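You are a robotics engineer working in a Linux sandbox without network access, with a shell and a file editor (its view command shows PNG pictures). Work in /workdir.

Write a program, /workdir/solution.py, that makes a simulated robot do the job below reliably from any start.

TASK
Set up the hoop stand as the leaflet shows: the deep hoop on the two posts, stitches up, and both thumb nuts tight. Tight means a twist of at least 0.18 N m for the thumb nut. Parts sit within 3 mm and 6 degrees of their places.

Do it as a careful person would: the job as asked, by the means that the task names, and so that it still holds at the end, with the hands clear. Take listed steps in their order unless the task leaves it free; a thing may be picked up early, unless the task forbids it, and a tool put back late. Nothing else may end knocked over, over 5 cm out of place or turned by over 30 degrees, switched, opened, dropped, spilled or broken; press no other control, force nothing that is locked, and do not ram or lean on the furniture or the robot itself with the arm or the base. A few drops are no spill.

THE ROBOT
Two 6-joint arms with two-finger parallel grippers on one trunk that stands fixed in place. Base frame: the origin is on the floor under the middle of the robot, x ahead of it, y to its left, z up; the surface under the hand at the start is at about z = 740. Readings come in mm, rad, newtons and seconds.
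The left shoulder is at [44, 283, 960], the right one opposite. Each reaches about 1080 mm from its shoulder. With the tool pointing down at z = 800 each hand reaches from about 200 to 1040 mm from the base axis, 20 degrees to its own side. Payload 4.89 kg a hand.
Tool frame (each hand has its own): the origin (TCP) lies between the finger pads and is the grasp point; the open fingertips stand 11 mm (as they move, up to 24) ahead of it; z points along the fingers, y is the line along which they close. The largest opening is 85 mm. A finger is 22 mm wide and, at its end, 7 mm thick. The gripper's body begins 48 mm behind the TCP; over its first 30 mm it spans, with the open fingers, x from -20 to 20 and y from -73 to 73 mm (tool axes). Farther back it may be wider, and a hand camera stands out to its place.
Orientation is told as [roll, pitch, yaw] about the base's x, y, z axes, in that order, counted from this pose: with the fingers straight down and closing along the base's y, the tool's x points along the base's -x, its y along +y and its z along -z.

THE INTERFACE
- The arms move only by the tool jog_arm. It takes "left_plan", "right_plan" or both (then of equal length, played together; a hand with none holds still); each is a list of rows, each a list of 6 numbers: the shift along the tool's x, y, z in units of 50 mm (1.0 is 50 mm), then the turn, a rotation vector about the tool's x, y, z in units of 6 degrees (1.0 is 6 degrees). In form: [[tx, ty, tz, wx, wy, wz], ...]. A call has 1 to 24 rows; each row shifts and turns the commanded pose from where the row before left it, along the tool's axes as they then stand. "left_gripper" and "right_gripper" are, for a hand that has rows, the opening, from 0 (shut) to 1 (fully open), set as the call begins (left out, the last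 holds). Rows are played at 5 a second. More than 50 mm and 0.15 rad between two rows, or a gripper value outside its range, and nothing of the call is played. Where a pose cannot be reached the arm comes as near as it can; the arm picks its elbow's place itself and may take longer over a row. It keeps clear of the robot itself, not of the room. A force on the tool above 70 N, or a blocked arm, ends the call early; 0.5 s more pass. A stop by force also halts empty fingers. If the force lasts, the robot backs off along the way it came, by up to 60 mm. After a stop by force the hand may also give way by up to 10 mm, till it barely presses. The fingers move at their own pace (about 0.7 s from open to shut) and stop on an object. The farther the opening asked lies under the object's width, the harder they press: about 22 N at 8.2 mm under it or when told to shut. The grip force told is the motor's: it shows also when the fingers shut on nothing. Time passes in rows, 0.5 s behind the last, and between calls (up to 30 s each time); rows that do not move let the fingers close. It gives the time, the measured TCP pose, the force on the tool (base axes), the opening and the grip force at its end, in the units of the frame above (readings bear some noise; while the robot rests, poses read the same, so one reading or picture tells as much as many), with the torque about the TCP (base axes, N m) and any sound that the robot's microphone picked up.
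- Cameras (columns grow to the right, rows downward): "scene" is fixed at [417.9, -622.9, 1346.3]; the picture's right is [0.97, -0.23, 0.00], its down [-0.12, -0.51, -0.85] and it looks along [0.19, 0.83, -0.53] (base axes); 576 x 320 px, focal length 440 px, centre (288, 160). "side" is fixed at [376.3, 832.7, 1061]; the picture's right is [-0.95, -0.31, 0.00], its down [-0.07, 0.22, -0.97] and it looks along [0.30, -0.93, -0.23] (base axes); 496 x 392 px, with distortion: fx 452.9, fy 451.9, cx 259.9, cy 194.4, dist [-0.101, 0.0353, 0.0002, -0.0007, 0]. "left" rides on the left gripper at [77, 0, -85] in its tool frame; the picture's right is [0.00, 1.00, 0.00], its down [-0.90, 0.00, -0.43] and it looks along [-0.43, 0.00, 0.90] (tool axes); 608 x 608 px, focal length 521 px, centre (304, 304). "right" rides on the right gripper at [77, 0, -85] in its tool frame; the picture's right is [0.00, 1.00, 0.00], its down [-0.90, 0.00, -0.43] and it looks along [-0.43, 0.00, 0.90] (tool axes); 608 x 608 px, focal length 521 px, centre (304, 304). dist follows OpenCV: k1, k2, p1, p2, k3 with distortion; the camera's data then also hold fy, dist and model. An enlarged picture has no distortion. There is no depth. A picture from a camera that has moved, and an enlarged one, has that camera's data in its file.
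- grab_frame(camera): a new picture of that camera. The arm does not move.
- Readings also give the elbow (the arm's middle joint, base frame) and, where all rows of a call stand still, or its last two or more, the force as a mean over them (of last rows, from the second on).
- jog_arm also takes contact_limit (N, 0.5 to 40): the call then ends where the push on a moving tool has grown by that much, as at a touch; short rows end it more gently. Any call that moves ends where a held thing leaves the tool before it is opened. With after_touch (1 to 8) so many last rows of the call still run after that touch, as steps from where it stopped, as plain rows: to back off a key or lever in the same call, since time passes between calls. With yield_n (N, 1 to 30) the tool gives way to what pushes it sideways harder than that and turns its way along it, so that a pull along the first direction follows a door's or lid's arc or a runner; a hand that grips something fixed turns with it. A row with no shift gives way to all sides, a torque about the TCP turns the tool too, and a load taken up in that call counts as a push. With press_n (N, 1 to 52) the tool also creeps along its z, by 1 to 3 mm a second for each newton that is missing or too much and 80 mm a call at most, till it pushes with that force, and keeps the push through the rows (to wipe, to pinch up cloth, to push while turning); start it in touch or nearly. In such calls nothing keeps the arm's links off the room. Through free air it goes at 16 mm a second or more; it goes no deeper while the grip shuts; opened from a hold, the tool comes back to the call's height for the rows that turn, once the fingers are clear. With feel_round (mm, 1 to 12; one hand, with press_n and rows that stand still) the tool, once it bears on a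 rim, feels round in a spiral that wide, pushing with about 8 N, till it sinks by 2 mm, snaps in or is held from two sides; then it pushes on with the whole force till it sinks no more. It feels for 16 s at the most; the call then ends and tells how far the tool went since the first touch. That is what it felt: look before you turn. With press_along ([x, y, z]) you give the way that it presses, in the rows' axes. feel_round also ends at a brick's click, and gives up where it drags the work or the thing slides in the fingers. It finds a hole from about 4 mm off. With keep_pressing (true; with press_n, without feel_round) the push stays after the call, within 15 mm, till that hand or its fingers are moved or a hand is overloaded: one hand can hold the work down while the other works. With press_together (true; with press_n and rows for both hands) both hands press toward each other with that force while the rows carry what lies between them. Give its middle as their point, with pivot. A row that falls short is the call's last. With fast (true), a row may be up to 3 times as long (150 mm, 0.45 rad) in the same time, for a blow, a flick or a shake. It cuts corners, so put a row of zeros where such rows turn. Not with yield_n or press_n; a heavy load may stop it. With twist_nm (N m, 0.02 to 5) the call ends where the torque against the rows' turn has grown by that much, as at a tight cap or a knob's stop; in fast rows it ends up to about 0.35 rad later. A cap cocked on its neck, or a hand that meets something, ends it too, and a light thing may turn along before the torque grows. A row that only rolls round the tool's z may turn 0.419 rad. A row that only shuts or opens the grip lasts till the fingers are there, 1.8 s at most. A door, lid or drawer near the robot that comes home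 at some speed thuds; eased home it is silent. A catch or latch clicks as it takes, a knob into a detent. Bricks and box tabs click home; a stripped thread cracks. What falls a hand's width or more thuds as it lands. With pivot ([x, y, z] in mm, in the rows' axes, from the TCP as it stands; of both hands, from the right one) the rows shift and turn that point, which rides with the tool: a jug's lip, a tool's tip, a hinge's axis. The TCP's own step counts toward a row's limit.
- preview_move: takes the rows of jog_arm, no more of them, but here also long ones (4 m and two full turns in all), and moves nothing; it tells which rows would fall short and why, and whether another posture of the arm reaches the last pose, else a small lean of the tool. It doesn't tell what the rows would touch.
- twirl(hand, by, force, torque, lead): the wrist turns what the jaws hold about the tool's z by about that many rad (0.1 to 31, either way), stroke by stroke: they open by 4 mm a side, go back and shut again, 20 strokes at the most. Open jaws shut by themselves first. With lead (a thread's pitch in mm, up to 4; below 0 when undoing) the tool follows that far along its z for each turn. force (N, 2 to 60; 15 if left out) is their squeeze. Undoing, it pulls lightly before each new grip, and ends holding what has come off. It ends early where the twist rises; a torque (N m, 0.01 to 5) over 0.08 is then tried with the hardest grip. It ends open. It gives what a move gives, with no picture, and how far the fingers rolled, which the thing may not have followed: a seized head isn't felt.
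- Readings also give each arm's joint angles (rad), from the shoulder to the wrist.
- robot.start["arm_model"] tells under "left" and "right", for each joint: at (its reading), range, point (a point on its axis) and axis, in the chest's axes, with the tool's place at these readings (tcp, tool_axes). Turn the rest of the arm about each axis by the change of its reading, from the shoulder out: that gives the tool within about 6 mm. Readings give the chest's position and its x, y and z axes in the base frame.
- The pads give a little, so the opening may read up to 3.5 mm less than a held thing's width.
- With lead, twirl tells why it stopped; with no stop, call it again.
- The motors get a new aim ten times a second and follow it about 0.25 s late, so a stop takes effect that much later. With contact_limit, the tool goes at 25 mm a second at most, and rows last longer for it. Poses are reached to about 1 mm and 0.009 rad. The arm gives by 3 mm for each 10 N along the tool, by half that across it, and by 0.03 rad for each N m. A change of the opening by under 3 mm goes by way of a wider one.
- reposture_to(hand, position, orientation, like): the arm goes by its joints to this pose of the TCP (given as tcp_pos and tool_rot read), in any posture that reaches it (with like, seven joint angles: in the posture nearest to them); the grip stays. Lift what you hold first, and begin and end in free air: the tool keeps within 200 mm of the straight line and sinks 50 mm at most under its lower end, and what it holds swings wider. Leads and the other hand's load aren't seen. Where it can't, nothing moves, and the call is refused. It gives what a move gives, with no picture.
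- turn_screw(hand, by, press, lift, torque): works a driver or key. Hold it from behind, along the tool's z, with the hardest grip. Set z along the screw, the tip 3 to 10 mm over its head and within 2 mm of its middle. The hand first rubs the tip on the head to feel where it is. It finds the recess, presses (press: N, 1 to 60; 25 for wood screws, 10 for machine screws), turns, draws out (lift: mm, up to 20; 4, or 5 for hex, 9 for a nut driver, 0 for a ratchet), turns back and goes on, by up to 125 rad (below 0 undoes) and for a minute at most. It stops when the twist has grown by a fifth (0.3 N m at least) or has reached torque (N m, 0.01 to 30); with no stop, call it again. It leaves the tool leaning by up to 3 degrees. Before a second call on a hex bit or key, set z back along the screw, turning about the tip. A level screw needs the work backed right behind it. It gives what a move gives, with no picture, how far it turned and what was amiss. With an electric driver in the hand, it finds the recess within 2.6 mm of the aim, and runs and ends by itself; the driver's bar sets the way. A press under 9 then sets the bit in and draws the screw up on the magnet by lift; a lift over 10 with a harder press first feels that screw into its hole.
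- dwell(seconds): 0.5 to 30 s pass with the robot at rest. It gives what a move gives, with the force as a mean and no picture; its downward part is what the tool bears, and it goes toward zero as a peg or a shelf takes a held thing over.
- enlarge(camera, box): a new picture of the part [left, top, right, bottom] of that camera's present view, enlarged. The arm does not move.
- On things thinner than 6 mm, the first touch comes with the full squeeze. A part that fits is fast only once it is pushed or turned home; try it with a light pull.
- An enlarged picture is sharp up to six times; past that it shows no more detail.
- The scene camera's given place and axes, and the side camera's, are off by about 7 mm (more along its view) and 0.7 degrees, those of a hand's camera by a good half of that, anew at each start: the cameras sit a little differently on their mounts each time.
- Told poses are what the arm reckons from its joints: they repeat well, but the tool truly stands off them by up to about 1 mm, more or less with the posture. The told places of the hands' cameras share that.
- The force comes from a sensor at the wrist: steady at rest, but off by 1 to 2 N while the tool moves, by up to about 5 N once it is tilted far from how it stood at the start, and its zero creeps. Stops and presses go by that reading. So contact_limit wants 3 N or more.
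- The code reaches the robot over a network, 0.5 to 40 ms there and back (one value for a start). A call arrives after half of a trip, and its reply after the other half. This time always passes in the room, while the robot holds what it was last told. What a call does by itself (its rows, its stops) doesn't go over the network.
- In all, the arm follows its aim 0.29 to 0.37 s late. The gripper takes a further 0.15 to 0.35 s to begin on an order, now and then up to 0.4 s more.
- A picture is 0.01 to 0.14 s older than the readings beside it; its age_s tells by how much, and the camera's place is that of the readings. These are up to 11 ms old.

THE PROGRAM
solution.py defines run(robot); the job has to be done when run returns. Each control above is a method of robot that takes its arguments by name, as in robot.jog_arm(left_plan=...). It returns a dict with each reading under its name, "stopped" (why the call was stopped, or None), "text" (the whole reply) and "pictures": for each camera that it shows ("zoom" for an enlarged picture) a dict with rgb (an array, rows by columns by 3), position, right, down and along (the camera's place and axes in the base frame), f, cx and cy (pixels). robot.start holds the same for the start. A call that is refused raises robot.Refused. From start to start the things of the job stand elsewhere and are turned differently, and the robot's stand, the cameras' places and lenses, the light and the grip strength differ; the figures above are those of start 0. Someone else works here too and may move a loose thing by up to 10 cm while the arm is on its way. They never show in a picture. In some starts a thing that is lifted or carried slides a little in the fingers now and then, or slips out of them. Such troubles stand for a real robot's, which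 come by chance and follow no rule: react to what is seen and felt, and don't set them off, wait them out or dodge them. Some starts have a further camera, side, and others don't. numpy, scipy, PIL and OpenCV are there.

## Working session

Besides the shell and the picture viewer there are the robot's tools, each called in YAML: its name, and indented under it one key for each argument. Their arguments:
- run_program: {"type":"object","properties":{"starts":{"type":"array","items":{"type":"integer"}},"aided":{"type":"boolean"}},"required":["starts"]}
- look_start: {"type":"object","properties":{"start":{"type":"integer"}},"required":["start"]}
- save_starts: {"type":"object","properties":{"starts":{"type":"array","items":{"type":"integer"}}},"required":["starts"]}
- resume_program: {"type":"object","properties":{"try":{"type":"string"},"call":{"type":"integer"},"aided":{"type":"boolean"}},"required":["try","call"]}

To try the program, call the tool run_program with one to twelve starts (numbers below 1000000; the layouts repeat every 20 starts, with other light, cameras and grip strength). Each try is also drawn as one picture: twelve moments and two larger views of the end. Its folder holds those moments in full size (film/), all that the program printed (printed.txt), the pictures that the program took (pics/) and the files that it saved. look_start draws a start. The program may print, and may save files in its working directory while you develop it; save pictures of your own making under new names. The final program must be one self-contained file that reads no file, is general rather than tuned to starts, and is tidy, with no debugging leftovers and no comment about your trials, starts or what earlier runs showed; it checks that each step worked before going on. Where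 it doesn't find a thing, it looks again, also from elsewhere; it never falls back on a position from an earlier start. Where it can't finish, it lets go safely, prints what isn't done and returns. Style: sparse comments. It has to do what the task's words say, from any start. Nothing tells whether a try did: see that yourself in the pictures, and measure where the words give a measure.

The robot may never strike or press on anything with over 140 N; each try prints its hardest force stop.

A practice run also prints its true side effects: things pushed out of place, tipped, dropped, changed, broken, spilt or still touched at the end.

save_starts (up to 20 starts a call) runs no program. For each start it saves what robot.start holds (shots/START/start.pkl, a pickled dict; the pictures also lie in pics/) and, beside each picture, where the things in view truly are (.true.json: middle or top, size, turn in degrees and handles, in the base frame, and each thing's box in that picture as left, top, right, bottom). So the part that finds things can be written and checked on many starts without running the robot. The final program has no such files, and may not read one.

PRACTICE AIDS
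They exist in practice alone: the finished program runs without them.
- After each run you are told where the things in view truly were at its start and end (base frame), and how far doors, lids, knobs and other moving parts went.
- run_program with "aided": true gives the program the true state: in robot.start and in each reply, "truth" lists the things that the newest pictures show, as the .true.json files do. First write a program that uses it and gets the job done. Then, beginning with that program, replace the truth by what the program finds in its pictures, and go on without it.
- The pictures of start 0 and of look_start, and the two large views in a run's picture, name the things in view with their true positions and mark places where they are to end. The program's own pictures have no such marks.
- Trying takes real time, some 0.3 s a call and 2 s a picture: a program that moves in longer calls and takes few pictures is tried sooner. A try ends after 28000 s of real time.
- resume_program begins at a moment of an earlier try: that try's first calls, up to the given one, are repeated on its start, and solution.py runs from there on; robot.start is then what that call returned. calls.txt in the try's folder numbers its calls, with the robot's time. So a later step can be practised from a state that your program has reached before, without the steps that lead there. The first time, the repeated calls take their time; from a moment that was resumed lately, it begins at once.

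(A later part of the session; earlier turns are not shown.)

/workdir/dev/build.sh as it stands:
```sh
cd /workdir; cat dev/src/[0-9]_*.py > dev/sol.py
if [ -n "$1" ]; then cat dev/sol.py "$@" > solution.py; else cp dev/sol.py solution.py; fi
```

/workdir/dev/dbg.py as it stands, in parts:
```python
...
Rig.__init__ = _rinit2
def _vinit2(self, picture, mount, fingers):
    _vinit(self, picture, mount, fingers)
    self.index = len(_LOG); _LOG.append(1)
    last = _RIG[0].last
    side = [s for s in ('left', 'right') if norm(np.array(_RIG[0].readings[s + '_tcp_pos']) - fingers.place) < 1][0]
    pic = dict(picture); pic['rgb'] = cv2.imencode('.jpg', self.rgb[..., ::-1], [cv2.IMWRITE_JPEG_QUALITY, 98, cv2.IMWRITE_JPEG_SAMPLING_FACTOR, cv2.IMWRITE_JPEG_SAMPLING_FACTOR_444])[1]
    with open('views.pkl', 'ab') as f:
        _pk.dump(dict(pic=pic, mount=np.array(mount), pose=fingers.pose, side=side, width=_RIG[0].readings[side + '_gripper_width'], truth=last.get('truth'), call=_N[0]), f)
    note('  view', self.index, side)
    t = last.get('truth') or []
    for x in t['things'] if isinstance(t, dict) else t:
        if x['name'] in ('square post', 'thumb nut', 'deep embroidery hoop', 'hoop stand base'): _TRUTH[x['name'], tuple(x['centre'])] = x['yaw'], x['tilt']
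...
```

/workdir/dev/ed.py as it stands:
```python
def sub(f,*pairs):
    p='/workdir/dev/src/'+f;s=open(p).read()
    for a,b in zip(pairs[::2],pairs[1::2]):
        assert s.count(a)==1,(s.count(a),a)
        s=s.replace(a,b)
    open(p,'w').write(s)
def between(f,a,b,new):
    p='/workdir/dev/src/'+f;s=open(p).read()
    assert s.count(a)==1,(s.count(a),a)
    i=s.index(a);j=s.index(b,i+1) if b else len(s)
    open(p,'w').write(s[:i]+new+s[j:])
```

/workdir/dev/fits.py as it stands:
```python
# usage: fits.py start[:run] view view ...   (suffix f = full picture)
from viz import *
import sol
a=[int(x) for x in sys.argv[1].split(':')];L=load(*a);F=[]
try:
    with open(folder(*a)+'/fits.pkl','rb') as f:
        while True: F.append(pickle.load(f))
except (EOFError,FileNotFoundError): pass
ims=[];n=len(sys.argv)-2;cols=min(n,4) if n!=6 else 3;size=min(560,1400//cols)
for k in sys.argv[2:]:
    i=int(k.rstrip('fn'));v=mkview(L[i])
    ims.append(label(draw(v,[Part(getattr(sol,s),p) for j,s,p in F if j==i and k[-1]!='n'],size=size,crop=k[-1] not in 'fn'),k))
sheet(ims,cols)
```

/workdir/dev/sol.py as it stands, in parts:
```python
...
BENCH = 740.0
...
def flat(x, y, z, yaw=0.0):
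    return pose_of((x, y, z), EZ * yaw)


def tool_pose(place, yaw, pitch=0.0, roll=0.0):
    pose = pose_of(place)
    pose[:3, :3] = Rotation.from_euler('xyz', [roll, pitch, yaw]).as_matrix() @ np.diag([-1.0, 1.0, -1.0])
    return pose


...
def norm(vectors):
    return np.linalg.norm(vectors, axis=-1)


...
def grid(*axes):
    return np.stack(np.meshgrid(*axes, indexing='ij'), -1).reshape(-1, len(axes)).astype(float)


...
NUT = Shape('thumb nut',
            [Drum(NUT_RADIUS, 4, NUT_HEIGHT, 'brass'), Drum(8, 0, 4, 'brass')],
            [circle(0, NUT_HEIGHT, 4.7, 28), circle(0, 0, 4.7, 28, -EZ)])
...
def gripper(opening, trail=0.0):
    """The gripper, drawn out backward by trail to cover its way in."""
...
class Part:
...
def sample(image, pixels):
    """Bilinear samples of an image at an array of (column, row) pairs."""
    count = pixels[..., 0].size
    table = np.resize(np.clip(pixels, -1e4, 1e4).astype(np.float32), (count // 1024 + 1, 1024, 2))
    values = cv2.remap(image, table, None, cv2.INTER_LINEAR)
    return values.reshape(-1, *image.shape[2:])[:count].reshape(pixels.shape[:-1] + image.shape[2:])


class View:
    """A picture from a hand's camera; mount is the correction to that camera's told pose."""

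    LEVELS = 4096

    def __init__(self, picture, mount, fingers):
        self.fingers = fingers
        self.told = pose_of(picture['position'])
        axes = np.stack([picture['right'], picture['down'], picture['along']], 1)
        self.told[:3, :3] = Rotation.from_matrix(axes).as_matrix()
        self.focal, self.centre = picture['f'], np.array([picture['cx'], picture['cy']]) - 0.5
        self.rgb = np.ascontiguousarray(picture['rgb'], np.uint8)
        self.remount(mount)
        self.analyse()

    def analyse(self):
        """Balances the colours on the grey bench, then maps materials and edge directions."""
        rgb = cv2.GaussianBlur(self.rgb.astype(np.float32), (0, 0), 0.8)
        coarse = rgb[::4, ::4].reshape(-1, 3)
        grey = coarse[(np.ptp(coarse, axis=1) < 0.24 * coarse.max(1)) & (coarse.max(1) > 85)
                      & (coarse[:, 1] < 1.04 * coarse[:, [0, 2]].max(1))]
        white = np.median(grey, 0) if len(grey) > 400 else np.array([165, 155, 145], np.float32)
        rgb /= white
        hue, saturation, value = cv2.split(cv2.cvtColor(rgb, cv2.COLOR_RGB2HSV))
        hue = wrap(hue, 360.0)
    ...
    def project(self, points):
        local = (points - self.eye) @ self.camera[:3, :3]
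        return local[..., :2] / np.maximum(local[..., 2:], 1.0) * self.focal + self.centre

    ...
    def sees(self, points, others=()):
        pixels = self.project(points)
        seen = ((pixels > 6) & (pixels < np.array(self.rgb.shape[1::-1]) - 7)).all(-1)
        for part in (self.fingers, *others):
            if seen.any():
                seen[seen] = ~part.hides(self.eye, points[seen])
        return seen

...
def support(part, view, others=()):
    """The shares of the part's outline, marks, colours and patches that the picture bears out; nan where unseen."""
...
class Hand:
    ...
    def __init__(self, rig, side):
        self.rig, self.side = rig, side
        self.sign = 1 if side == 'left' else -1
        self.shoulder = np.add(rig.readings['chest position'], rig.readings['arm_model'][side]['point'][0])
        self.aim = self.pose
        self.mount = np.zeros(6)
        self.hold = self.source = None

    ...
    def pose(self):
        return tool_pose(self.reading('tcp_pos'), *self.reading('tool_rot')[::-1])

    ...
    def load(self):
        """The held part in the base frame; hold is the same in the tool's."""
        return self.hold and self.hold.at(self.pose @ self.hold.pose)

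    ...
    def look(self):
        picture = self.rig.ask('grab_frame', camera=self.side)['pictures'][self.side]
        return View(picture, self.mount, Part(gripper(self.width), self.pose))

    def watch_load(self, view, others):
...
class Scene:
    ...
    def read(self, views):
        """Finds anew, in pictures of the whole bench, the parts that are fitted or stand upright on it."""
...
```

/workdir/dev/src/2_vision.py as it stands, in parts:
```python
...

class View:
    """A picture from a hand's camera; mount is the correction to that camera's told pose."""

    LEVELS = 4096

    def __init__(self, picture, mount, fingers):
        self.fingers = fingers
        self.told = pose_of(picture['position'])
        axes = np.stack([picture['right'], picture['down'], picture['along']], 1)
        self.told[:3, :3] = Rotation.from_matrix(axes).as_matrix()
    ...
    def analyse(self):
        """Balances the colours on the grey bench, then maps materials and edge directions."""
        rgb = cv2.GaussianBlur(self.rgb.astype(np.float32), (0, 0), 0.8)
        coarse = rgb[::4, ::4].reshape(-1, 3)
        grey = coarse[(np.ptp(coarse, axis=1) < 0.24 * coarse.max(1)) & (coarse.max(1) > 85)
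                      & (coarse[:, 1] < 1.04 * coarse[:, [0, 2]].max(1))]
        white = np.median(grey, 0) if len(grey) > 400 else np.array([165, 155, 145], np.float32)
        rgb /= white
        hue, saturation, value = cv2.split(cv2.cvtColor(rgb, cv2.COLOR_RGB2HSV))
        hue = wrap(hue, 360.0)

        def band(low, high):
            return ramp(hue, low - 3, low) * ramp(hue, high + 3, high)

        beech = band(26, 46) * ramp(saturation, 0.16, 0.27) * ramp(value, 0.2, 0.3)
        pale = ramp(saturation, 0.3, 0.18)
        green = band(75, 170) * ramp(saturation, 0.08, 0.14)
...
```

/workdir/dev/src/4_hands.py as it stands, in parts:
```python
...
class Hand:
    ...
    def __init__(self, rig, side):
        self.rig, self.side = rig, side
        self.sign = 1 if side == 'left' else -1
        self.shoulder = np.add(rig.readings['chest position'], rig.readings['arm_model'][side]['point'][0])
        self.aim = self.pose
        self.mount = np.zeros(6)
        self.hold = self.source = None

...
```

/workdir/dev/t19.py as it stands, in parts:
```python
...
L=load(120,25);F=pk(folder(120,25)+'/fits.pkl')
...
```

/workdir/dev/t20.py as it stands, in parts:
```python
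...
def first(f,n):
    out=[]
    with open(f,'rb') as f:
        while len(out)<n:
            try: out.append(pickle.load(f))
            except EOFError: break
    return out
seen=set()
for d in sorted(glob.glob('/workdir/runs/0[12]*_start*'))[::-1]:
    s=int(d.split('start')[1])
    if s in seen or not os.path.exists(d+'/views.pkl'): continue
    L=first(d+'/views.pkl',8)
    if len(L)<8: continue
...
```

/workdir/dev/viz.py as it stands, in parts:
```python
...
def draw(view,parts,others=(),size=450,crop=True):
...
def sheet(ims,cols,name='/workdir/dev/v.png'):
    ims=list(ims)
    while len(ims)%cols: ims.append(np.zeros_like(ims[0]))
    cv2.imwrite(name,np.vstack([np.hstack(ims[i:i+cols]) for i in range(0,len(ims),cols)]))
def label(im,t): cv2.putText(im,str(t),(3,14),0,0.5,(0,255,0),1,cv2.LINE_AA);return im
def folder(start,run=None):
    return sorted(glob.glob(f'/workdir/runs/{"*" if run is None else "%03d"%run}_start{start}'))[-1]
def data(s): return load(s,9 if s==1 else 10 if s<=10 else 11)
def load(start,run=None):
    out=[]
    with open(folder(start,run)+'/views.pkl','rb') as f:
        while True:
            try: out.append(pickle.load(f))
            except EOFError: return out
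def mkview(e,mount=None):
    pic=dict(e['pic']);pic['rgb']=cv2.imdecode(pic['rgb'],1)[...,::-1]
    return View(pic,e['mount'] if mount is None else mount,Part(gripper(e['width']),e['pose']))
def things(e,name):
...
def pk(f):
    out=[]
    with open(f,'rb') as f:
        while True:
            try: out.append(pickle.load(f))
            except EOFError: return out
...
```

```bash
cd /workdir/dev; export OMP_NUM_THREADS=1; cat > e1.py <<'EOF'
from ed import *
sub('2_vision.py',
'''    """A picture from a hand's camera; mount is the correction to that camera's told pose."""
''','''    """A picture from a hand's camera; mount corrects that camera's told pose, and cast is its tint, if known."""
''',
"def __init__(self, picture, mount, fingers):","def __init__(self, picture, mount, cast, fingers):",
'''        self.analyse()

    def analyse(self):
        """Balances the colours on the grey bench, then maps materials and edge directions."""
        rgb = cv2.GaussianBlur(self.rgb.astype(np.float32), (0, 0), 0.8)
        coarse = rgb[::4, ::4].reshape(-1, 3)
        grey = coarse[(np.ptp(coarse, axis=1) < 0.24 * coarse.max(1)) & (coarse.max(1) > 85)
                      & (coarse[:, 1] < 1.04 * coarse[:, [0, 2]].max(1))]
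        white = np.median(grey, 0) if len(grey) > 400 else np.array([165, 155, 145], np.float32)
        rgb /= white
''','''        self.cast = self.commonest_tint() if cast is None else cast
        self.analyse()

    def commonest_tint(self):
        """The tint that prevails along the middle of the bench, which is grey."""
        points = grid(np.arange(560, 720, 8), np.arange(-100, 300, 8), [BENCH])
        rgb = sample(cv2.blur(self.rgb + np.float32(1), (5, 5)), self.project(points[self.sees(points)]))
        tints = rgb / rgb.mean(1, keepdims=True)
        alike = (norm(tints[:, None] - tints) < 0.03) & (np.ptp(tints, axis=1) < 0.45)
        return tints[alike[alike.sum(1).argmax()]].mean(0)

    def analyse(self):
        """Balances the colours on the bench, then maps materials and edge directions."""
        rgb = cv2.GaussianBlur(self.rgb / self.cast, (0, 0), 0.8)
        coarse = rgb[::4, ::4].reshape(-1, 3)
        grey = coarse[(np.ptp(coarse, axis=1) < 0.08 * coarse.max(1)) & (coarse.max(1) > 80)]
        rgb /= np.median(grey) if len(grey) > 400 else 155
''')
sub('4_hands.py',
"self.hold = self.source = None","self.cast = self.hold = self.source = None",
"""        return View(picture, self.mount, Part(gripper(self.width), self.pose))
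""","""        view = View(picture, self.mount, self.cast, Part(gripper(self.width), self.pose))
        self.cast = view.cast
        return view
""")
EOF
cp sol.py sol_old.py; python3 e1.py
sed -i 's/def _vinit2(self, picture, mount, fingers)/def _vinit2(self, picture, mount, cast, fingers)/; s/_vinit(self, picture, mount, fingers)/_vinit(self, picture, mount, cast, fingers)/' dbg.py
python3 - <<'EOF'
s=open('/workdir/dev/viz.py').read()
s=s.replace("""            except EOFError: return out
def mkview""","""            except EOFError: break
    casts={}
    for e in out:
        if e['side'] not in casts: casts[e['side']]=mkview(e).cast
        e['cast']=casts[e['side']]
    return out
def mkview""").replace("else mount,Part(","else mount,e.get('cast'),Part(")
open('/workdir/dev/viz.py','w').write(s)
EOF
cd ..; sh dev/build.sh; cd dev; cat > t21.py <<'EOF'
# colour support of all logged fits, old against new balance
from viz import *
import sol,sol_old,os
rows=[];seen=set()
for d in sorted(glob.glob('/workdir/runs/02*_start*')+glob.glob('/workdir/runs/01[6-9]_start*'))[::-1]:
    s=int(d.split('start')[1]);run=int(d.split('/')[-1][:3])
    if s in seen or not os.path.exists(d+'/fits.pkl'): continue
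    seen.add(s);L=load(s,run);F=pk(d+'/fits.pkl');cache={}
    for j,n,p in F[:40:2]:
        if not hasattr(sol,n): continue
        e=L[j];v=mkview(e);pic=dict(e['pic']);pic['rgb']=v.rgb
        vo=sol_old.View(pic,e['mount'],v.fingers);part=Part(getattr(sol,n),p)
        rows.append((s,run,j,n,support(part,vo),support(part,v),v.cast))
pickle.dump(rows,open('t21.pkl','wb'))
EOF
time python3 t21.py; cat > t22.py <<'EOF'
from viz import *
R=pickle.load(open('t21.pkl','rb'))
for n in sorted({r[3] for r in R}):
    a=np.array([[r[4][2],r[5][2],r[4][3],r[5][3],r[4][0],r[5][0]] for r in R if r[3]==n and r[4][0]>0.6])
    print(n,len(a));print(np.nanpercentile(a,[0,2,10,50],axis=0))
for r in R:
    if r[4][0]>.6 and np.nanmax(r[4]-r[5])>0.1: print(r)
EOF
python3 t22.py 2>/dev/null | head -60
```

```text
BASE 46
[[0.40 0.40  nan  nan 0.65 0.65]
 [0.43 0.43  nan  nan 0.79 0.79]
 [0.49 0.49  nan  nan 0.84 0.84]
 [0.66 0.66  nan  nan 0.87 0.87]]
HOOP 224
[[0.35 0.59 0.03 0.05 0.60 0.61]
 [0.79 0.80 0.94 0.97 0.64 0.65]
 [0.86 0.87 1.00 1.00 0.69 0.69]
 [0.94 0.94 1.00 1.00 0.88 0.88]]
LOOSE_POST 277
[[0.20 0.78  nan  nan 0.61 0.61]
 [0.80 0.84  nan  nan 0.69 0.69]
 [0.87 0.88  nan  nan 0.73 0.73]
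 [0.96 0.96  nan  nan 0.88 0.88]]
NUT 196
[[0.43 0.43  nan  nan 0.61 0.61]
 [0.67 0.45  nan  nan 0.66 0.66]
 [0.76 0.76  nan  nan 0.80 0.80]
 [0.91 0.91  nan  nan 0.89 0.89]]
POST 13
[[0.25 0.93  nan  nan 0.82 0.82]
 [0.26 0.93  nan  nan 0.83 0.83]
 [0.40 0.93  nan  nan 0.85 0.85]
 [0.97 0.98  nan  nan 0.95 0.95]]
(14, 17, 61, 'NUT', array([0.92, 0.93, 0.64,  nan]), array([0.89, 0.89, 0.44,  nan]), array([1.01, 1.01, 0.98], dtype=float32))
(14, 17, 62, 'NUT', array([0.92, 0.96, 0.78,  nan]), array([0.90, 0.96, 0.43,  nan]), array([1.01, 1.01, 0.98], dtype=float32))
(14, 17, 63, 'NUT', array([0.89, 0.93, 0.75,  nan]), array([0.89, 0.93, 0.43,  nan]), array([1.01, 1.01, 0.98], dtype=float32))
(14, 17, 64, 'NUT', array([0.86, 0.96, 0.76,  nan]), array([0.89, 0.96, 0.43,  nan]), array([1.01, 1.01, 0.98], dtype=float32))
real	1m44.081s
user	1m40.267s
sys	0m1.086s
```

save_starts:
  starts: [1000,1001,1002,1003,1004,1005,1006,1007,1008,1009,1010,1011,1012,1013,1014,1015,1016,1017,1018,1019]

```text
shots/1000: start.pkl, pics/000_scene.true.json, pics/000_right.true.json, pics/000_left.true.json, pics/000_side.true.json
shots/1001: start.pkl, pics/000_scene.true.json, pics/000_right.true.json, pics/000_left.true.json, pics/000_side.true.json
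shots/1002: start.pkl, pics/000_scene.true.json, pics/000_right.true.json, pics/000_left.true.json, pics/000_side.true.json
shots/1003: start.pkl, pics/000_scene.true.json, pics/000_right.true.json, pics/000_left.true.json, pics/000_side.true.json
shots/1004: start.pkl, pics/000_scene.true.json, pics/000_right.true.json, pics/000_left.true.json, pics/000_side.true.json
shots/1005: start.pkl, pics/000_scene.true.json, pics/000_right.true.json, pics/000_left.true.json, pics/000_side.true.json
shots/1006: start.pkl, pics/000_scene.true.json, pics/000_right.true.json, pics/000_left.true.json, pics/000_side.true.json
shots/1007: start.pkl, pics/000_scene.true.json, pics/000_right.true.json, pics/000_left.true.json, pics/000_side.true.json
shots/1008: start.pkl, pics/000_scene.true.json, pics/000_right.true.json, pics/000_left.true.json, pics/000_side.true.json
shots/1009: start.pkl, pics/000_scene.true.json, pics/000_right.true.json, pics/000_left.true.json, pics/000_side.true.json
shots/1010: start.pkl, pics/000_scene.true.json, pics/000_right.true.json, pics/000_left.true.json, pics/000_side.true.json
shots/1011: start.pkl, pics/000_scene.true.json, pics/000_right.true.json, pics/000_left.true.json, pics/000_side.true.json
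shots/1012: start.pkl, pics/000_scene.true.json, pics/000_right.true.json, pics/000_left.true.json, pics/000_side.true.json
shots/1013: start.pkl, pics/000_scene.true.json, pics/000_right.true.json, pics/000_left.true.json, pics/000_side.true.json
shots/1014: start.pkl, pics/000_scene.true.json, pics/000_right.true.json, pics/000_left.true.json, pics/000_side.true.json
shots/1015: start.pkl, pics/000_scene.true.json, pics/000_right.true.json, pics/000_left.true.json, pics/000_side.true.json
shots/1016: start.pkl, pics/000_scene.true.json, pics/000_right.true.json, pics/000_left.true.json, pics/000_side.true.json
shots/1017: start.pkl, pics/000_scene.true.json, pics/000_right.true.json, pics/000_left.true.json, pics/000_side.true.json
shots/1018: start.pkl, pics/000_scene.true.json, pics/000_right.true.json, pics/000_left.true.json, pics/000_side.true.json
shots/1019: start.pkl, pics/000_scene.true.json, pics/000_right.true.json, pics/000_left.true.json, pics/000_side.true.json
```

```bash
cd /workdir/dev; export OMP_NUM_THREADS=1; python3 fits.py 14:17 0n 1n 2n 62n; python3 - <<'EOF'
from viz import *
L=load(14,17)
for i in range(4):
    v=mkview(L[i]);P=grid(np.arange(560, 720, 8), np.arange(-100, 300, 8), [BENCH]);px=sample(v.rgb,v.project(P[v.sees(P)]));print(np.percentile(px,[25,50,75],axis=0).ravel())
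EOF
```

```text
[244.00 218.25 189.00 254.00 253.00 234.00 255.00 255.00 245.00]
[228.00 204.00 174.00 254.00 241.50 222.00 255.00 252.00 232.00]
[249.00 226.75 193.00 254.00 254.00 236.00 255.00 255.00 247.00]
[230.00 201.00 165.50 254.00 246.00 227.00 255.00 254.00 236.00]
```

View /workdir/dev/v.png

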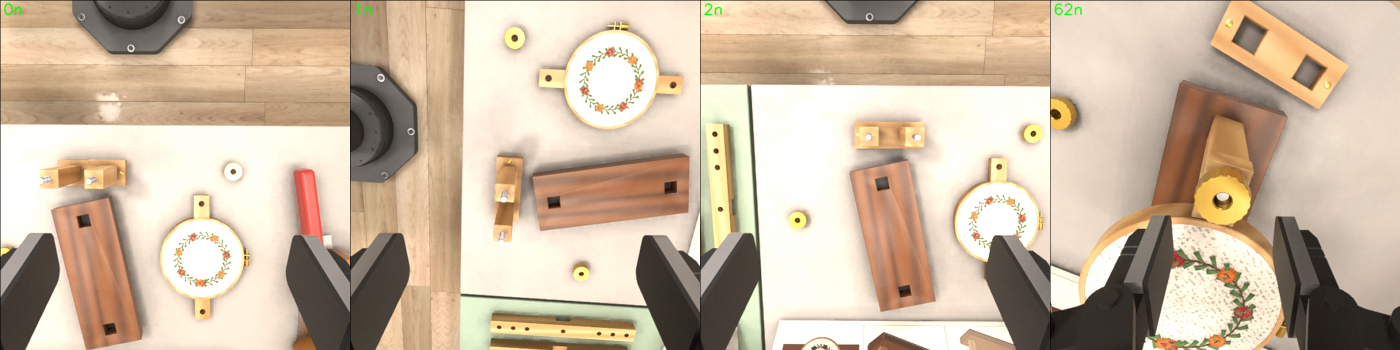

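```bash
cd /workdir/dev; export OMP_NUM_THREADS=1; cat > e1.py <<'EOF'
from ed import *
sub('2_vision.py',
'''    """A picture from a hand's camera; mount corrects that camera's told pose, and cast is its tint, if known."""
''','''    """A picture from a hand's camera; mount is the correction to that camera's told pose."""
''',
"def __init__(self, picture, mount, cast, fingers):","def __init__(self, picture, mount, balance, fingers):",
'''class View:
''','''class Balance:
    """Learns a camera's colour cast from the grey bench."""

    STRIP = grid(np.arange(560, 720, 4), np.arange(-100, 300, 4), [BENCH])
    BINS = np.arange(0.85, 1.3, 0.01), np.arange(0.72, 1.17, 0.01)

    def __init__(self):
        self.tally = 0

    def learn(self, colours):
        colours = colours[(colours.min(1) > 45) & (colours.max(1) < 250)]
        self.tally += ndimage.gaussian_filter(np.histogramdd(colours[:, ::2] / colours[:, [1]], self.BINS)[0], 1.5)

    def correct(self, rgb):
        """The picture, scaled so that the bench is white, also where it is overexposed."""
        red, blue = (bins[k] + 0.005 for bins, k in zip(self.BINS, ndimage.maximum_position(self.tally)))
        cast = np.float32([red, 1, blue])
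        rgb = rgb / np.minimum(cast, 255 / (rgb / cast + 1).max(2, keepdims=True))
        coarse = rgb[::4, ::4].reshape(-1, 3)
        grey = coarse[(np.ptp(coarse, axis=1) < 0.08 * coarse.max(1)) & (coarse.max(1) > 80)]
        return rgb / (np.median(grey) if len(grey) > 400 else 155)


class View:
''')
between('2_vision.py',"        self.cast = self.commonest_tint()","        hue, saturation, value = cv2.split",
'''        rgb = cv2.GaussianBlur(self.rgb.astype(np.float32), (0, 0), 0.8)
        balance.learn(sample(rgb, self.project(balance.STRIP[self.sees(balance.STRIP)])))
        self.analyse(balance.correct(rgb))

    def analyse(self, rgb):
        """Maps materials and edge directions."""
''')
sub('4_hands.py',
"self.cast = self.hold = self.source = None","self.hold = self.source = None",
"self.mount = np.zeros(6)","self.mount, self.balance = np.zeros(6), Balance()",
"""        view = View(picture, self.mount, self.cast, Part(gripper(self.width), self.pose))
        self.cast = view.cast
        return view
""","""        return View(picture, self.mount, self.balance, Part(gripper(self.width), self.pose))
""")
s=open('/workdir/dev/viz.py').read()
s=s.replace("""    casts={}
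    for e in out:
        if e['side'] not in casts: casts[e['side']]=mkview(e).cast
        e['cast']=casts[e['side']]
""","""    casts=dict(left=Balance(),right=Balance())
    for e in out: e['cast']=casts[e['side']]
    for e in out[:warm]: mkview(e)
""").replace("def load(start,run=None)","def load(start,run=None,warm=8)").replace("e.get('cast'),","e.get('cast') or Balance(),")
open('/workdir/dev/viz.py','w').write(s)
EOF
cat ed.py; python3 e1.py; sed -n 36,66p src/2_vision.py; cd ..; sh dev/build.sh; cd dev; python3 t21.py;python3 t22.py 2>/dev/null | head -60
```

```text
def sub(f,*pairs):
    p='/workdir/dev/src/'+f;s=open(p).read()
    for a,b in zip(pairs[::2],pairs[1::2]):
        assert s.count(a)==1,(s.count(a),a)
        s=s.replace(a,b)
    open(p,'w').write(s)
def between(f,a,b,new):
    p='/workdir/dev/src/'+f;s=open(p).read()
    assert s.count(a)==1,(s.count(a),a)
    i=s.index(a);j=s.index(b,i+1) if b else len(s)
    open(p,'w').write(s[:i]+new+s[j:])
        grey = coarse[(np.ptp(coarse, axis=1) < 0.08 * coarse.max(1)) & (coarse.max(1) > 80)]
        return rgb / (np.median(grey) if len(grey) > 400 else 155)


class View:
    """A picture from a hand's camera; mount is the correction to that camera's told pose."""

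    LEVELS = 4096

    def __init__(self, picture, mount, balance, fingers):
        self.fingers = fingers
        self.told = pose_of(picture['position'])
        axes = np.stack([picture['right'], picture['down'], picture['along']], 1)
        self.told[:3, :3] = Rotation.from_matrix(axes).as_matrix()
        self.focal, self.centre = picture['f'], np.array([picture['cx'], picture['cy']]) - 0.5
        self.rgb = np.ascontiguousarray(picture['rgb'], np.uint8)
        self.remount(mount)
        rgb = cv2.GaussianBlur(self.rgb.astype(np.float32), (0, 0), 0.8)
        balance.learn(sample(rgb, self.project(balance.STRIP[self.sees(balance.STRIP)])))
        self.analyse(balance.correct(rgb))

    def analyse(self, rgb):
        """Maps materials and edge directions."""
        hue, saturation, value = cv2.split(cv2.cvtColor(rgb, cv2.COLOR_RGB2HSV))
        hue = wrap(hue, 360.0)

        def band(low, high):
            return ramp(hue, low - 3, low) * ramp(hue, high + 3, high)

        beech = band(26, 46) * ramp(saturation, 0.16, 0.27) * ramp(value, 0.2, 0.3)
        pale = ramp(saturation, 0.3, 0.18)
BASE 46
[[0.40 0.40  nan  nan 0.65 0.65]
 [0.43 0.43  nan  nan 0.79 0.79]
 [0.49 0.49  nan  nan 0.84 0.84]
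 [0.66 0.66  nan  nan 0.87 0.87]]
HOOP 224
[[0.35 0.59 0.03 0.05 0.60 0.61]
 [0.79 0.80 0.94 0.97 0.64 0.65]
 [0.86 0.87 1.00 1.00 0.69 0.69]
 [0.94 0.94 1.00 1.00 0.88 0.88]]
LOOSE_POST 277
[[0.20 0.78  nan  nan 0.61 0.61]
 [0.80 0.84  nan  nan 0.69 0.69]
 [0.87 0.88  nan  nan 0.73 0.73]
 [0.96 0.96  nan  nan 0.88 0.88]]
NUT 196
[[0.43 0.43  nan  nan 0.61 0.61]
 [0.67 0.45  nan  nan 0.66 0.66]
 [0.76 0.76  nan  nan 0.80 0.80]
 [0.91 0.91  nan  nan 0.89 0.89]]
POST 13
[[0.25 0.93  nan  nan 0.82 0.82]
 [0.26 0.93  nan  nan 0.83 0.83]
 [0.40 0.93  nan  nan 0.85 0.85]
 [0.97 0.98  nan  nan 0.95 0.95]]
(14, 17, 61, 'NUT', array([0.92, 0.93, 0.64,  nan]), array([0.89, 0.89, 0.44,  nan]), array([1.01, 1.01, 0.98], dtype=float32))
(14, 17, 62, 'NUT', array([0.92, 0.96, 0.78,  nan]), array([0.90, 0.96, 0.43,  nan]), array([1.01, 1.01, 0.98], dtype=float32))
(14, 17, 63, 'NUT', array([0.89, 0.93, 0.75,  nan]), array([0.89, 0.93, 0.43,  nan]), array([1.01, 1.01, 0.98], dtype=float32))
(14, 17, 64, 'NUT', array([0.86, 0.96, 0.76,  nan]), array([0.89, 0.96, 0.43,  nan]), array([1.01, 1.01, 0.98], dtype=float32))Traceback (most recent call last):
  File "/workdir/dev/t21.py", line 13, in <module>
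    rows.append((s,run,j,n,support(part,vo),support(part,v),v.cast))
                                                            ^^^^^^
AttributeError: 'View' object has no attribute 'cast'
```

```bash
cd /workdir/dev; export OMP_NUM_THREADS=1; sed -i "s/,v.cast))/,ndimage.maximum_position(e['cast'].tally)))/" t21.py; python3 t21.py;python3 t22.py 2>/dev/null | grep -v '^ \[0.[5-9]' | head -60
```

```text
BASE 46
[[0.40 0.40  nan  nan 0.65 0.65]
 [0.43 0.43  nan  nan 0.79 0.79]
 [0.49 0.48  nan  nan 0.84 0.84]
HOOP 224
[[0.35 0.58 0.03 0.02 0.60 0.60]
LOOSE_POST 277
[[0.20 0.78  nan  nan 0.61 0.61]
NUT 196
[[0.43 0.63  nan  nan 0.61 0.61]
POST 13
[[0.25 0.93  nan  nan 0.82 0.82]
 [0.26 0.93  nan  nan 0.83 0.83]
 [0.40 0.93  nan  nan 0.85 0.85]
(109, 23, 91, 'NUT', array([0.80, 1.00, 0.84,  nan]), array([0.68, 1.00, 0.84,  nan]), (np.int64(20), np.int64(13)))
```

```bash
cd /workdir/dev; export OMP_NUM_THREADS=1; cat > t23.py <<'EOF'
# camera statistics from saved starts
from viz import *
import os
R=[]
for d in sorted(glob.glob('/workdir/shots/*'),key=lambda d:int(d.split('/')[-1])):
    s=int(d.split('/')[-1]);st=pickle.load(open(d+'/start.pkl','rb'))
    for side in('left','right'):
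        pic=st['pictures'][side];b=Balance()
        v=View(pic,np.zeros(6),b,Part(gripper(85),tool_pose(st[side+'_tcp_pos'],0)))
        px=sample(v.rgb,v.project(b.STRIP[v.sees(b.STRIP)]))
        r,bl=(bins[k]+.005 for bins,k in zip(b.BINS,ndimage.maximum_position(b.tally)))
        g=v.rgb[...,1].astype(np.float32)
        hp=g-cv2.GaussianBlur(g,(0,0),1.5);noise=np.median(np.abs(hp)[(g>60)&(g<240)])
        g1=np.hypot(*np.gradient(g));g2=np.hypot(*np.gradient(cv2.GaussianBlur(g,(0,0),1.5)))
        sharp=np.percentile(g1,99.7)/np.percentile(g2,99.7)
        R.append((s,side=='left',r,bl,np.percentile(px[:,1],60),noise,sharp,b.tally.max()))
R=np.array(R);np.save('t23.npy',R)
print(len(R));print(np.percentile(R[:,2:],[0,5,50,95,100],axis=0))
for k,n in zip(range(2,7),'red blue level noise sharp'.split()):
    o=np.argsort(R[:,k]);print(n,[(int(R[i,0]),'rl'[int(R[i,1])],round(float(R[i,k]),2)) for i in [*o[:4],*o[-4:]]])
EOF
python3 t23.py
```

```text
Traceback (most recent call last):
  File "/workdir/dev/t23.py", line 16, in <module>
    R.append((s,side=='left',r,bl,np.percentile(px[:,1],60),noise,sharp,b.tally.max()))
                                  ~~~~~~~~~~~~~^^^^^^^^^^^^
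IndexError: index 0 is out of bounds for axis 0 with size 0
```

save_starts:
  starts: [1020,1021,1022,1023,1024,1025,1026,1027,1028,1029,1030,1031,1032,1033,1034,1035,1036,1037,1038,1039]

```text
shots/1020: start.pkl, pics/000_scene.true.json, pics/000_right.true.json, pics/000_left.true.json, pics/000_side.true.json
shots/1021: start.pkl, pics/000_scene.true.json, pics/000_right.true.json, pics/000_left.true.json, pics/000_side.true.json
shots/1022: start.pkl, pics/000_scene.true.json, pics/000_right.true.json, pics/000_left.true.json, pics/000_side.true.json
shots/1023: start.pkl, pics/000_scene.true.json, pics/000_right.true.json, pics/000_left.true.json, pics/000_side.true.json
shots/1024: start.pkl, pics/000_scene.true.json, pics/000_right.true.json, pics/000_left.true.json, pics/000_side.true.json
shots/1025: start.pkl, pics/000_scene.true.json, pics/000_right.true.json, pics/000_left.true.json, pics/000_side.true.json
shots/1026: start.pkl, pics/000_scene.true.json, pics/000_right.true.json, pics/000_left.true.json, pics/000_side.true.json
shots/1027: start.pkl, pics/000_scene.true.json, pics/000_right.true.json, pics/000_left.true.json, pics/000_side.true.json
shots/1028: start.pkl, pics/000_scene.true.json, pics/000_right.true.json, pics/000_left.true.json, pics/000_side.true.json
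shots/1029: start.pkl, pics/000_scene.true.json, pics/000_right.true.json, pics/000_left.true.json, pics/000_side.true.json
shots/1030: start.pkl, pics/000_scene.true.json, pics/000_right.true.json, pics/000_left.true.json, pics/000_side.true.json
shots/1031: start.pkl, pics/000_scene.true.json, pics/000_right.true.json, pics/000_left.true.json, pics/000_side.true.json
shots/1032: start.pkl, pics/000_scene.true.json, pics/000_right.true.json, pics/000_left.true.json, pics/000_side.true.json
shots/1033: start.pkl, pics/000_scene.true.json, pics/000_right.true.json, pics/000_left.true.json, pics/000_side.true.json
shots/1034: start.pkl, pics/000_scene.true.json, pics/000_right.true.json, pics/000_left.true.json, pics/000_side.true.json
shots/1035: start.pkl, pics/000_scene.true.json, pics/000_right.true.json, pics/000_left.true.json, pics/000_side.true.json
shots/1036: start.pkl, pics/000_scene.true.json, pics/000_right.true.json, pics/000_left.true.json, pics/000_side.true.json
shots/1037: start.pkl, pics/000_scene.true.json, pics/000_right.true.json, pics/000_left.true.json, pics/000_side.true.json
shots/1038: start.pkl, pics/000_scene.true.json, pics/000_right.true.json, pics/000_left.true.json, pics/000_side.true.json
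shots/1039: start.pkl, pics/000_scene.true.json, pics/000_right.true.json, pics/000_left.true.json, pics/000_side.true.json
```

save_starts:
  starts: [1040,1041,1042,1043,1044,1045,1046,1047,1048,1049,1050,1051,1052,1053,1054,1055,1056,1057,1058,1059]

```text
shots/1040: start.pkl, pics/000_scene.true.json, pics/000_right.true.json, pics/000_left.true.json, pics/000_side.true.json
shots/1041: start.pkl, pics/000_scene.true.json, pics/000_right.true.json, pics/000_left.true.json, pics/000_side.true.json
shots/1042: start.pkl, pics/000_scene.true.json, pics/000_right.true.json, pics/000_left.true.json, pics/000_side.true.json
shots/1043: start.pkl, pics/000_scene.true.json, pics/000_right.true.json, pics/000_left.true.json, pics/000_side.true.json
shots/1044: start.pkl, pics/000_scene.true.json, pics/000_right.true.json, pics/000_left.true.json, pics/000_side.true.json
shots/1045: start.pkl, pics/000_scene.true.json, pics/000_right.true.json, pics/000_left.true.json, pics/000_side.true.json
shots/1046: start.pkl, pics/000_scene.true.json, pics/000_right.true.json, pics/000_left.true.json, pics/000_side.true.json
shots/1047: start.pkl, pics/000_scene.true.json, pics/000_right.true.json, pics/000_left.true.json, pics/000_side.true.json
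shots/1048: start.pkl, pics/000_scene.true.json, pics/000_right.true.json, pics/000_left.true.json, pics/000_side.true.json
shots/1049: start.pkl, pics/000_scene.true.json, pics/000_right.true.json, pics/000_left.true.json, pics/000_side.true.json
shots/1050: start.pkl, pics/000_scene.true.json, pics/000_right.true.json, pics/000_left.true.json, pics/000_side.true.json
shots/1051: start.pkl, pics/000_scene.true.json, pics/000_right.true.json, pics/000_left.true.json, pics/000_side.true.json
shots/1052: start.pkl, pics/000_scene.true.json, pics/000_right.true.json, pics/000_left.true.json, pics/000_side.true.json
shots/1053: start.pkl, pics/000_scene.true.json, pics/000_right.true.json, pics/000_left.true.json, pics/000_side.true.json
shots/1054: start.pkl, pics/000_scene.true.json, pics/000_right.true.json, pics/000_left.true.json, pics/000_side.true.json
shots/1055: start.pkl, pics/000_scene.true.json, pics/000_right.true.json, pics/000_left.true.json, pics/000_side.true.json
shots/1056: start.pkl, pics/000_scene.true.json, pics/000_right.true.json, pics/000_left.true.json, pics/000_side.true.json
shots/1057: start.pkl, pics/000_scene.true.json, pics/000_right.true.json, pics/000_left.true.json, pics/000_side.true.json
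shots/1058: start.pkl, pics/000_scene.true.json, pics/000_right.true.json, pics/000_left.true.json, pics/000_side.true.json
shots/1059: start.pkl, pics/000_scene.true.json, pics/000_right.true.json, pics/000_left.true.json, pics/000_side.true.json
```

save_starts:
  starts: [1060,1061,1062,1063,1064,1065,1066,1067,1068,1069,1070,1071,1072,1073,1074,1075,1076,1077,1078,1079]

```text
shots/1060: start.pkl, pics/000_scene.true.json, pics/000_right.true.json, pics/000_left.true.json, pics/000_side.true.json
shots/1061: start.pkl, pics/000_scene.true.json, pics/000_right.true.json, pics/000_left.true.json, pics/000_side.true.json
shots/1062: start.pkl, pics/000_scene.true.json, pics/000_right.true.json, pics/000_left.true.json, pics/000_side.true.json
shots/1063: start.pkl, pics/000_scene.true.json, pics/000_right.true.json, pics/000_left.true.json, pics/000_side.true.json
shots/1064: start.pkl, pics/000_scene.true.json, pics/000_right.true.json, pics/000_left.true.json, pics/000_side.true.json
shots/1065: start.pkl, pics/000_scene.true.json, pics/000_right.true.json, pics/000_left.true.json, pics/000_side.true.json
shots/1066: start.pkl, pics/000_scene.true.json, pics/000_right.true.json, pics/000_left.true.json, pics/000_side.true.json
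shots/1067: start.pkl, pics/000_scene.true.json, pics/000_right.true.json, pics/000_left.true.json, pics/000_side.true.json
shots/1068: start.pkl, pics/000_scene.true.json, pics/000_right.true.json, pics/000_left.true.json, pics/000_side.true.json
shots/1069: start.pkl, pics/000_scene.true.json, pics/000_right.true.json, pics/000_left.true.json, pics/000_side.true.json
shots/1070: start.pkl, pics/000_scene.true.json, pics/000_right.true.json, pics/000_left.true.json, pics/000_side.true.json
shots/1071: start.pkl, pics/000_scene.true.json, pics/000_right.true.json, pics/000_left.true.json, pics/000_side.true.json
shots/1072: start.pkl, pics/000_scene.true.json, pics/000_right.true.json, pics/000_left.true.json, pics/000_side.true.json
shots/1073: start.pkl, pics/000_scene.true.json, pics/000_right.true.json, pics/000_left.true.json, pics/000_side.true.json
shots/1074: start.pkl, pics/000_scene.true.json, pics/000_right.true.json, pics/000_left.true.json, pics/000_side.true.json
shots/1075: start.pkl, pics/000_scene.true.json, pics/000_right.true.json, pics/000_left.true.json, pics/000_side.true.json
shots/1076: start.pkl, pics/000_scene.true.json, pics/000_right.true.json, pics/000_left.true.json, pics/000_side.true.json
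shots/1077: start.pkl, pics/000_scene.true.json, pics/000_right.true.json, pics/000_left.true.json, pics/000_side.true.json
shots/1078: start.pkl, pics/000_scene.true.json, pics/000_right.true.json, pics/000_left.true.json, pics/000_side.true.json
shots/1079: start.pkl, pics/000_scene.true.json, pics/000_right.true.json, pics/000_left.true.json, pics/000_side.true.json
```

save_starts:
  starts: [1080,1081,1082,1083,1084,1085,1086,1087,1088,1089,1090,1091,1092,1093,1094,1095,1096,1097,1098,1099]

```text
shots/1080: start.pkl, pics/000_scene.true.json, pics/000_right.true.json, pics/000_left.true.json, pics/000_side.true.json
shots/1081: start.pkl, pics/000_scene.true.json, pics/000_right.true.json, pics/000_left.true.json, pics/000_side.true.json
shots/1082: start.pkl, pics/000_scene.true.json, pics/000_right.true.json, pics/000_left.true.json, pics/000_side.true.json
shots/1083: start.pkl, pics/000_scene.true.json, pics/000_right.true.json, pics/000_left.true.json, pics/000_side.true.json
shots/1084: start.pkl, pics/000_scene.true.json, pics/000_right.true.json, pics/000_left.true.json, pics/000_side.true.json
shots/1085: start.pkl, pics/000_scene.true.json, pics/000_right.true.json, pics/000_left.true.json, pics/000_side.true.json
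shots/1086: start.pkl, pics/000_scene.true.json, pics/000_right.true.json, pics/000_left.true.json, pics/000_side.true.json
shots/1087: start.pkl, pics/000_scene.true.json, pics/000_right.true.json, pics/000_left.true.json, pics/000_side.true.json
shots/1088: start.pkl, pics/000_scene.true.json, pics/000_right.true.json, pics/000_left.true.json, pics/000_side.true.json
shots/1089: start.pkl, pics/000_scene.true.json, pics/000_right.true.json, pics/000_left.true.json, pics/000_side.true.json
shots/1090: start.pkl, pics/000_scene.true.json, pics/000_right.true.json, pics/000_left.true.json, pics/000_side.true.json
shots/1091: start.pkl, pics/000_scene.true.json, pics/000_right.true.json, pics/000_left.true.json, pics/000_side.true.json
shots/1092: start.pkl, pics/000_scene.true.json, pics/000_right.true.json, pics/000_left.true.json, pics/000_side.true.json
shots/1093: start.pkl, pics/000_scene.true.json, pics/000_right.true.json, pics/000_left.true.json, pics/000_side.true.json
shots/1094: start.pkl, pics/000_scene.true.json, pics/000_right.true.json, pics/000_left.true.json, pics/000_side.true.json
shots/1095: start.pkl, pics/000_scene.true.json, pics/000_right.true.json, pics/000_left.true.json, pics/000_side.true.json
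shots/1096: start.pkl, pics/000_scene.true.json, pics/000_right.true.json, pics/000_left.true.json, pics/000_side.true.json
shots/1097: start.pkl, pics/000_scene.true.json, pics/000_right.true.json, pics/000_left.true.json, pics/000_side.true.json
shots/1098: start.pkl, pics/000_scene.true.json, pics/000_right.true.json, pics/000_left.true.json, pics/000_side.true.json
shots/1099: start.pkl, pics/000_scene.true.json, pics/000_right.true.json, pics/000_left.true.json, pics/000_side.true.json
```

```bash
cd /workdir/dev; export OMP_NUM_THREADS=1; sed -i "s/^R=\[\]/R=[];Balance.STRIP=grid(np.arange(550,800,4),np.arange(-200,500,4),[BENCH])/; s/^        r,bl=/        if len(px)<300 or b.tally.max()<5: continue\n        r,bl=/" t23.py; python3 t23.py
```

```text
234
[[  0.93   0.80  76.00   0.58   1.60   9.48]
 [  1.02   0.86 142.30   0.64   1.68  31.01]
 [  1.08   0.92 173.00   1.02   2.18 149.44]
 [  1.13   0.97 205.35   1.77   2.83 280.48]
 [  1.20   1.03 232.80   1.94   3.19 302.52]]
red [(1025, 'r', 0.93), (1084, 'r', 0.94), (1045, 'r', 0.95), (1044, 'l', 0.96), (1041, 'r', 1.17), (1042, 'l', 1.18), (1045, 'l', 1.19), (1072, 'r', 1.2)]
blue [(1084, 'r', 0.8), (1042, 'l', 0.83), (1045, 'r', 0.83), (19, 'l', 0.84), (5, 'l', 0.99), (1017, 'r', 0.99), (1080, 'r', 0.99), (5, 'r', 1.03)]
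level [(1087, 'r', 76.0), (1047, 'r', 84.0), (7, 'r', 96.0), (1067, 'r', 128.0), (1047, 'l', 219.0), (17, 'l', 222.0), (14, 'l', 230.0), (1017, 'r', 232.8)]
noise [(1069, 'l', 0.58), (1027, 'l', 0.59), (1092, 'r', 0.6), (1016, 'r', 0.6), (13, 'l', 1.87), (1023, 'l', 1.91), (1053, 'l', 1.92), (1027, 'r', 1.94)]
sharp [(13, 'r', 1.6), (1044, 'r', 1.61), (1010, 'l', 1.63), (1047, 'r', 1.63), (1043, 'l', 3.0), (1051, 'l', 3.01), (1086, 'l', 3.06), (1011, 'l', 3.19)]
```

```bash
cd /workdir; dev/lg 025_start122 130 | sed -n 1,36p; echo; dev/lg 025_start127 150 | tail -24; echo; dev/lg 025_start129 150 | tail -6;  dev/lg 025_start134 150 | tail -8
```

```text
< read 00000 TRUE
!! WEDGE [759  35 740  ] [ -8.62 -61 -29]
> take  nut t[546,125,739] [4 from 9.739]
< read 00000 TRUE
> take  post p[474,168,760] [4 from 8.424]
> take  post p[474,111,759] [4 from 8.466]
> take  hoop h[570,312,739] [4 from 11]
< detour ([4 from inf],None)  
!! drag there is no way to get at the nut 
< read 11100 TRUE
< strays 65@[487,-119,768] 26@[741,39,882]
< identify  v63 t[481,-131,762] r[-1.826,-1.571,0] [0.18 0.43 0.57] lost 1
< identify  v68 t[757,45,877] r[0.933,0.963,0.822] [0.26 0.46 0.4 ] lost 1
< strays 126@[759,27,767] 88@[483,-121,765]
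< identify  v81 t[754,40,752] r[2.183,0.427,0.821] [0.95 1.  ] lost 1
< identify  v86 t[499,-119,746] [0.15 0.89 0.68] lost 1
< detour ([4 from 17],[592,141,740] z[0,0,1])  
> take  nut t[603,127,739] [4 from 17]
!! shift the nut has slipped 
< read 11100 TRUE
< strays 21@[483,-111,775]
< identify  v101 t[485,-109,763] r[1.417,-1.571,0] [0.2  0.33 0.45] lost 1
< strays 117@[757,29,765] 26@[478,182,774] 70@[485,-121,765]
< identify  v114 t[764,42,746] r[-0.804,-0.354,2.023] [0.79 0.94] lost 1
< identify  v119 t[476,175,765] r[-1.432,0.366,0.23] [0.27 0.29 0.4 ] lost 1
> take  nut t[597,128,739] [4 from 11]
!! fill a nut was not found 
< read 11110 TRUE
< strays 88@[486,-120,767]
< identify  v138 t[474,-119,746] [0.23 0.84 0.66] lost 1
< strays 127@[758,26,768] 106@[484,-122,763]
< identify  v151 t[761,30,744] r[0.064,-0.766,-1.086] [0.95 1.  ] lost 1
< identify  v156 t[507,-116,757] r[1.464,-1.571,0] [0.2  0.54 0.71] lost 1
!! fill a nut was not found 
< read 11110 TRUE
< strays 30@[829,256,871]

> take  nut t[524,-101,740] [4 from 6.326]
< detour ([4 from 48],[686,-1.6,740] z[0,0,1])  
> take  nut t[680,-50,740] [4 from 48]
!! take the nut is not where it was v61 t[680,-51,739] [0.97 0.39 0.96  nan]
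< read 11110 TRUE
< strays 152@[678,-51,757] 46@[873,94,883] 38@[530,18,767]
< identify  v70 t[687,-54,748] r[-0.467,-0.706,0.175] [0.44 0.82 0.64] lost 1
< identify  v75 t[886,102,857] r[-0.938,0.629,-0.88] [0.23 0.64 0.61] lost 1
< strays 137@[679,-51,756] 36@[530,17,766] 35@[875,95,879]
< identify  v88 t[680,-50,739] [0.88 0.93 1.  ] lost 0
< detour ([4 from 55],[686,18,740] z[0,0,1])  
> take  nut t[680,-50,740] [4 from 55]
!! take the nut is not where it was v93 t[680,-50,740] [0.97 0.39 0.96  nan]
< read 11110 TRUE
< strays 164@[679,-50,758]
< identify  v102 t[676,-40,749] r[1.353,-0.286,0.484] [0.23 1.  ] lost 1
< strays 153@[679,-50,757]
< identify  v115 t[678,-38,752] r[-1.504,0.89,-3.007] [0.31 0.99] lost 1
!! fill a nut was not found 
< read 11110 TRUE
< detour ([4 from 35],[686,18,740] z[0,0,1])  
> take  nut t[680,-50,740] [4 from 35]
> take  nut t[686,18,740] [4 from 8.110]
PEAK MB 411 cpu 270

> take  hoop h[582,276,740] [4 from 10]
> take  nut t[550,77,740] [4 from 8.426]
< detour ([4 from 32],[631,105,740] z[0,0,1])  
> take  nut t[553,21,740] [4 from 32]
> take  nut t[631,105,740] [4 from 6.336]
PEAK MB 366 cpu 171
< strays 163@[770,-64,762]
< identify  v81 t[769,-60,753] r[-1.577,-1.017,-2.623] [0.88 0.69 0.96] lost 0
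< detour ([4 from 37],[746,-85,753] z[-1,0,0])  
> take  nut t[769,-60,753] r[2.084,-1.571,0] [4 from 37]
< detour ([4 from 41],[697,-85,740] z[0,0,1])  
> take  nut t[746,-85,753] r[-3.142,1.571,0] [4 from 41]
> take  nut t[697,-85,740] [4 from 7.888]
PEAK MB 366 cpu 257
```

```bash
cd /workdir/dev; export OMP_NUM_THREADS=1; python3 - <<'EOF'
from viz import *
import sol
L=load(122,25);S=pk(folder(122,25)+'/states.pkl')
nut=Part(NUT,flat(759,36,740))
ims=[label(draw(mkview(L[i]),[nut],size=280,crop=False),i) for i in [*range(81,86),*S[2]['views']]]
L=load(127,25);F=pk(folder(127,25)+'/fits.pkl')
ims+=[draw(mkview(L[j]),[Part(NUT,p)],size=280,crop=c) for j,s,p in F if j==61 for c in (True,False)]
sheet(ims,5)
EOF
```

```text
(no output)
```

View /workdir/dev/v.png

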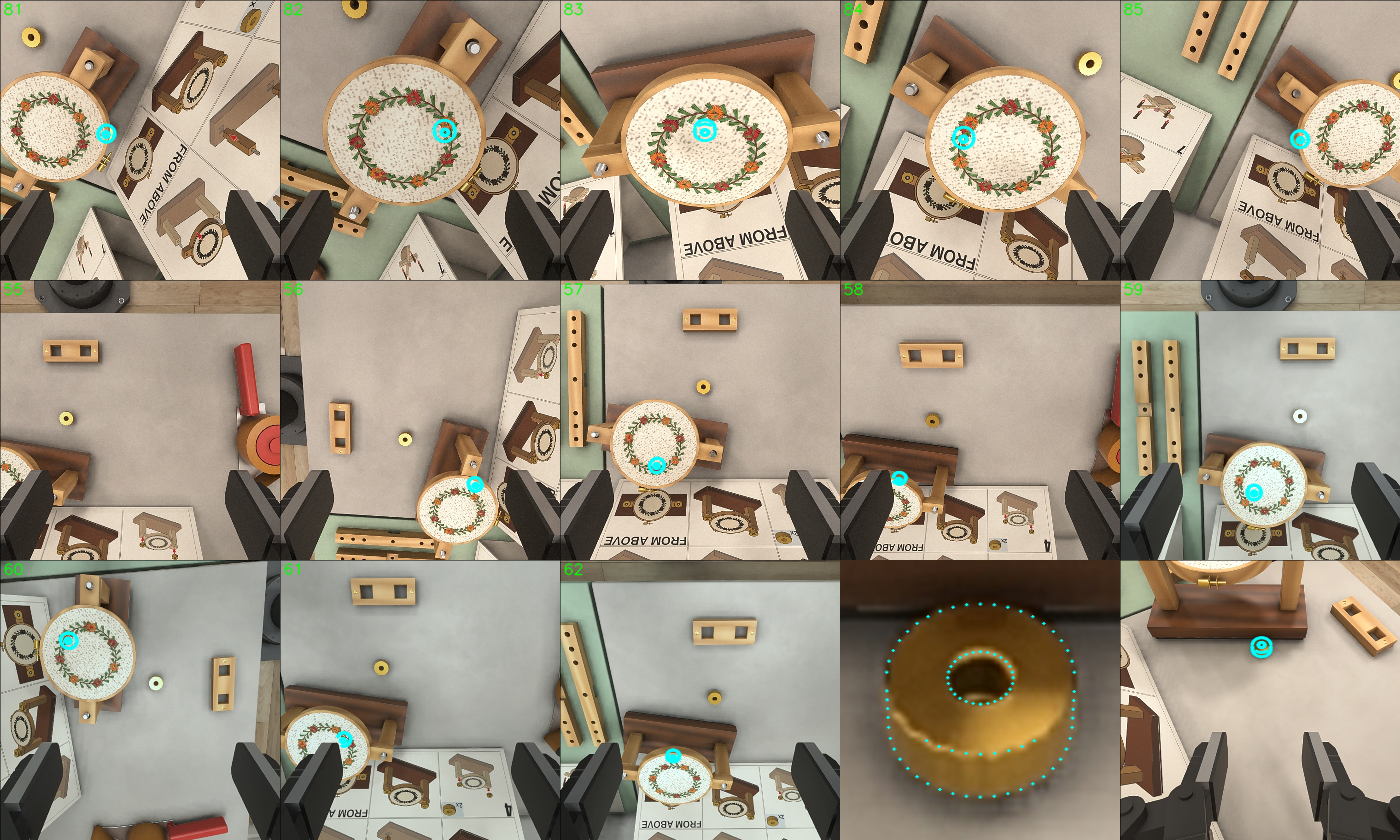

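```bash
cd /workdir; rm -rf runs/00[1-8]_*/pics runs/01[0-5]_*/pics; sh dev/build.sh dev/dbg.py dev/dbg2.py
```

```text
(no output)
```

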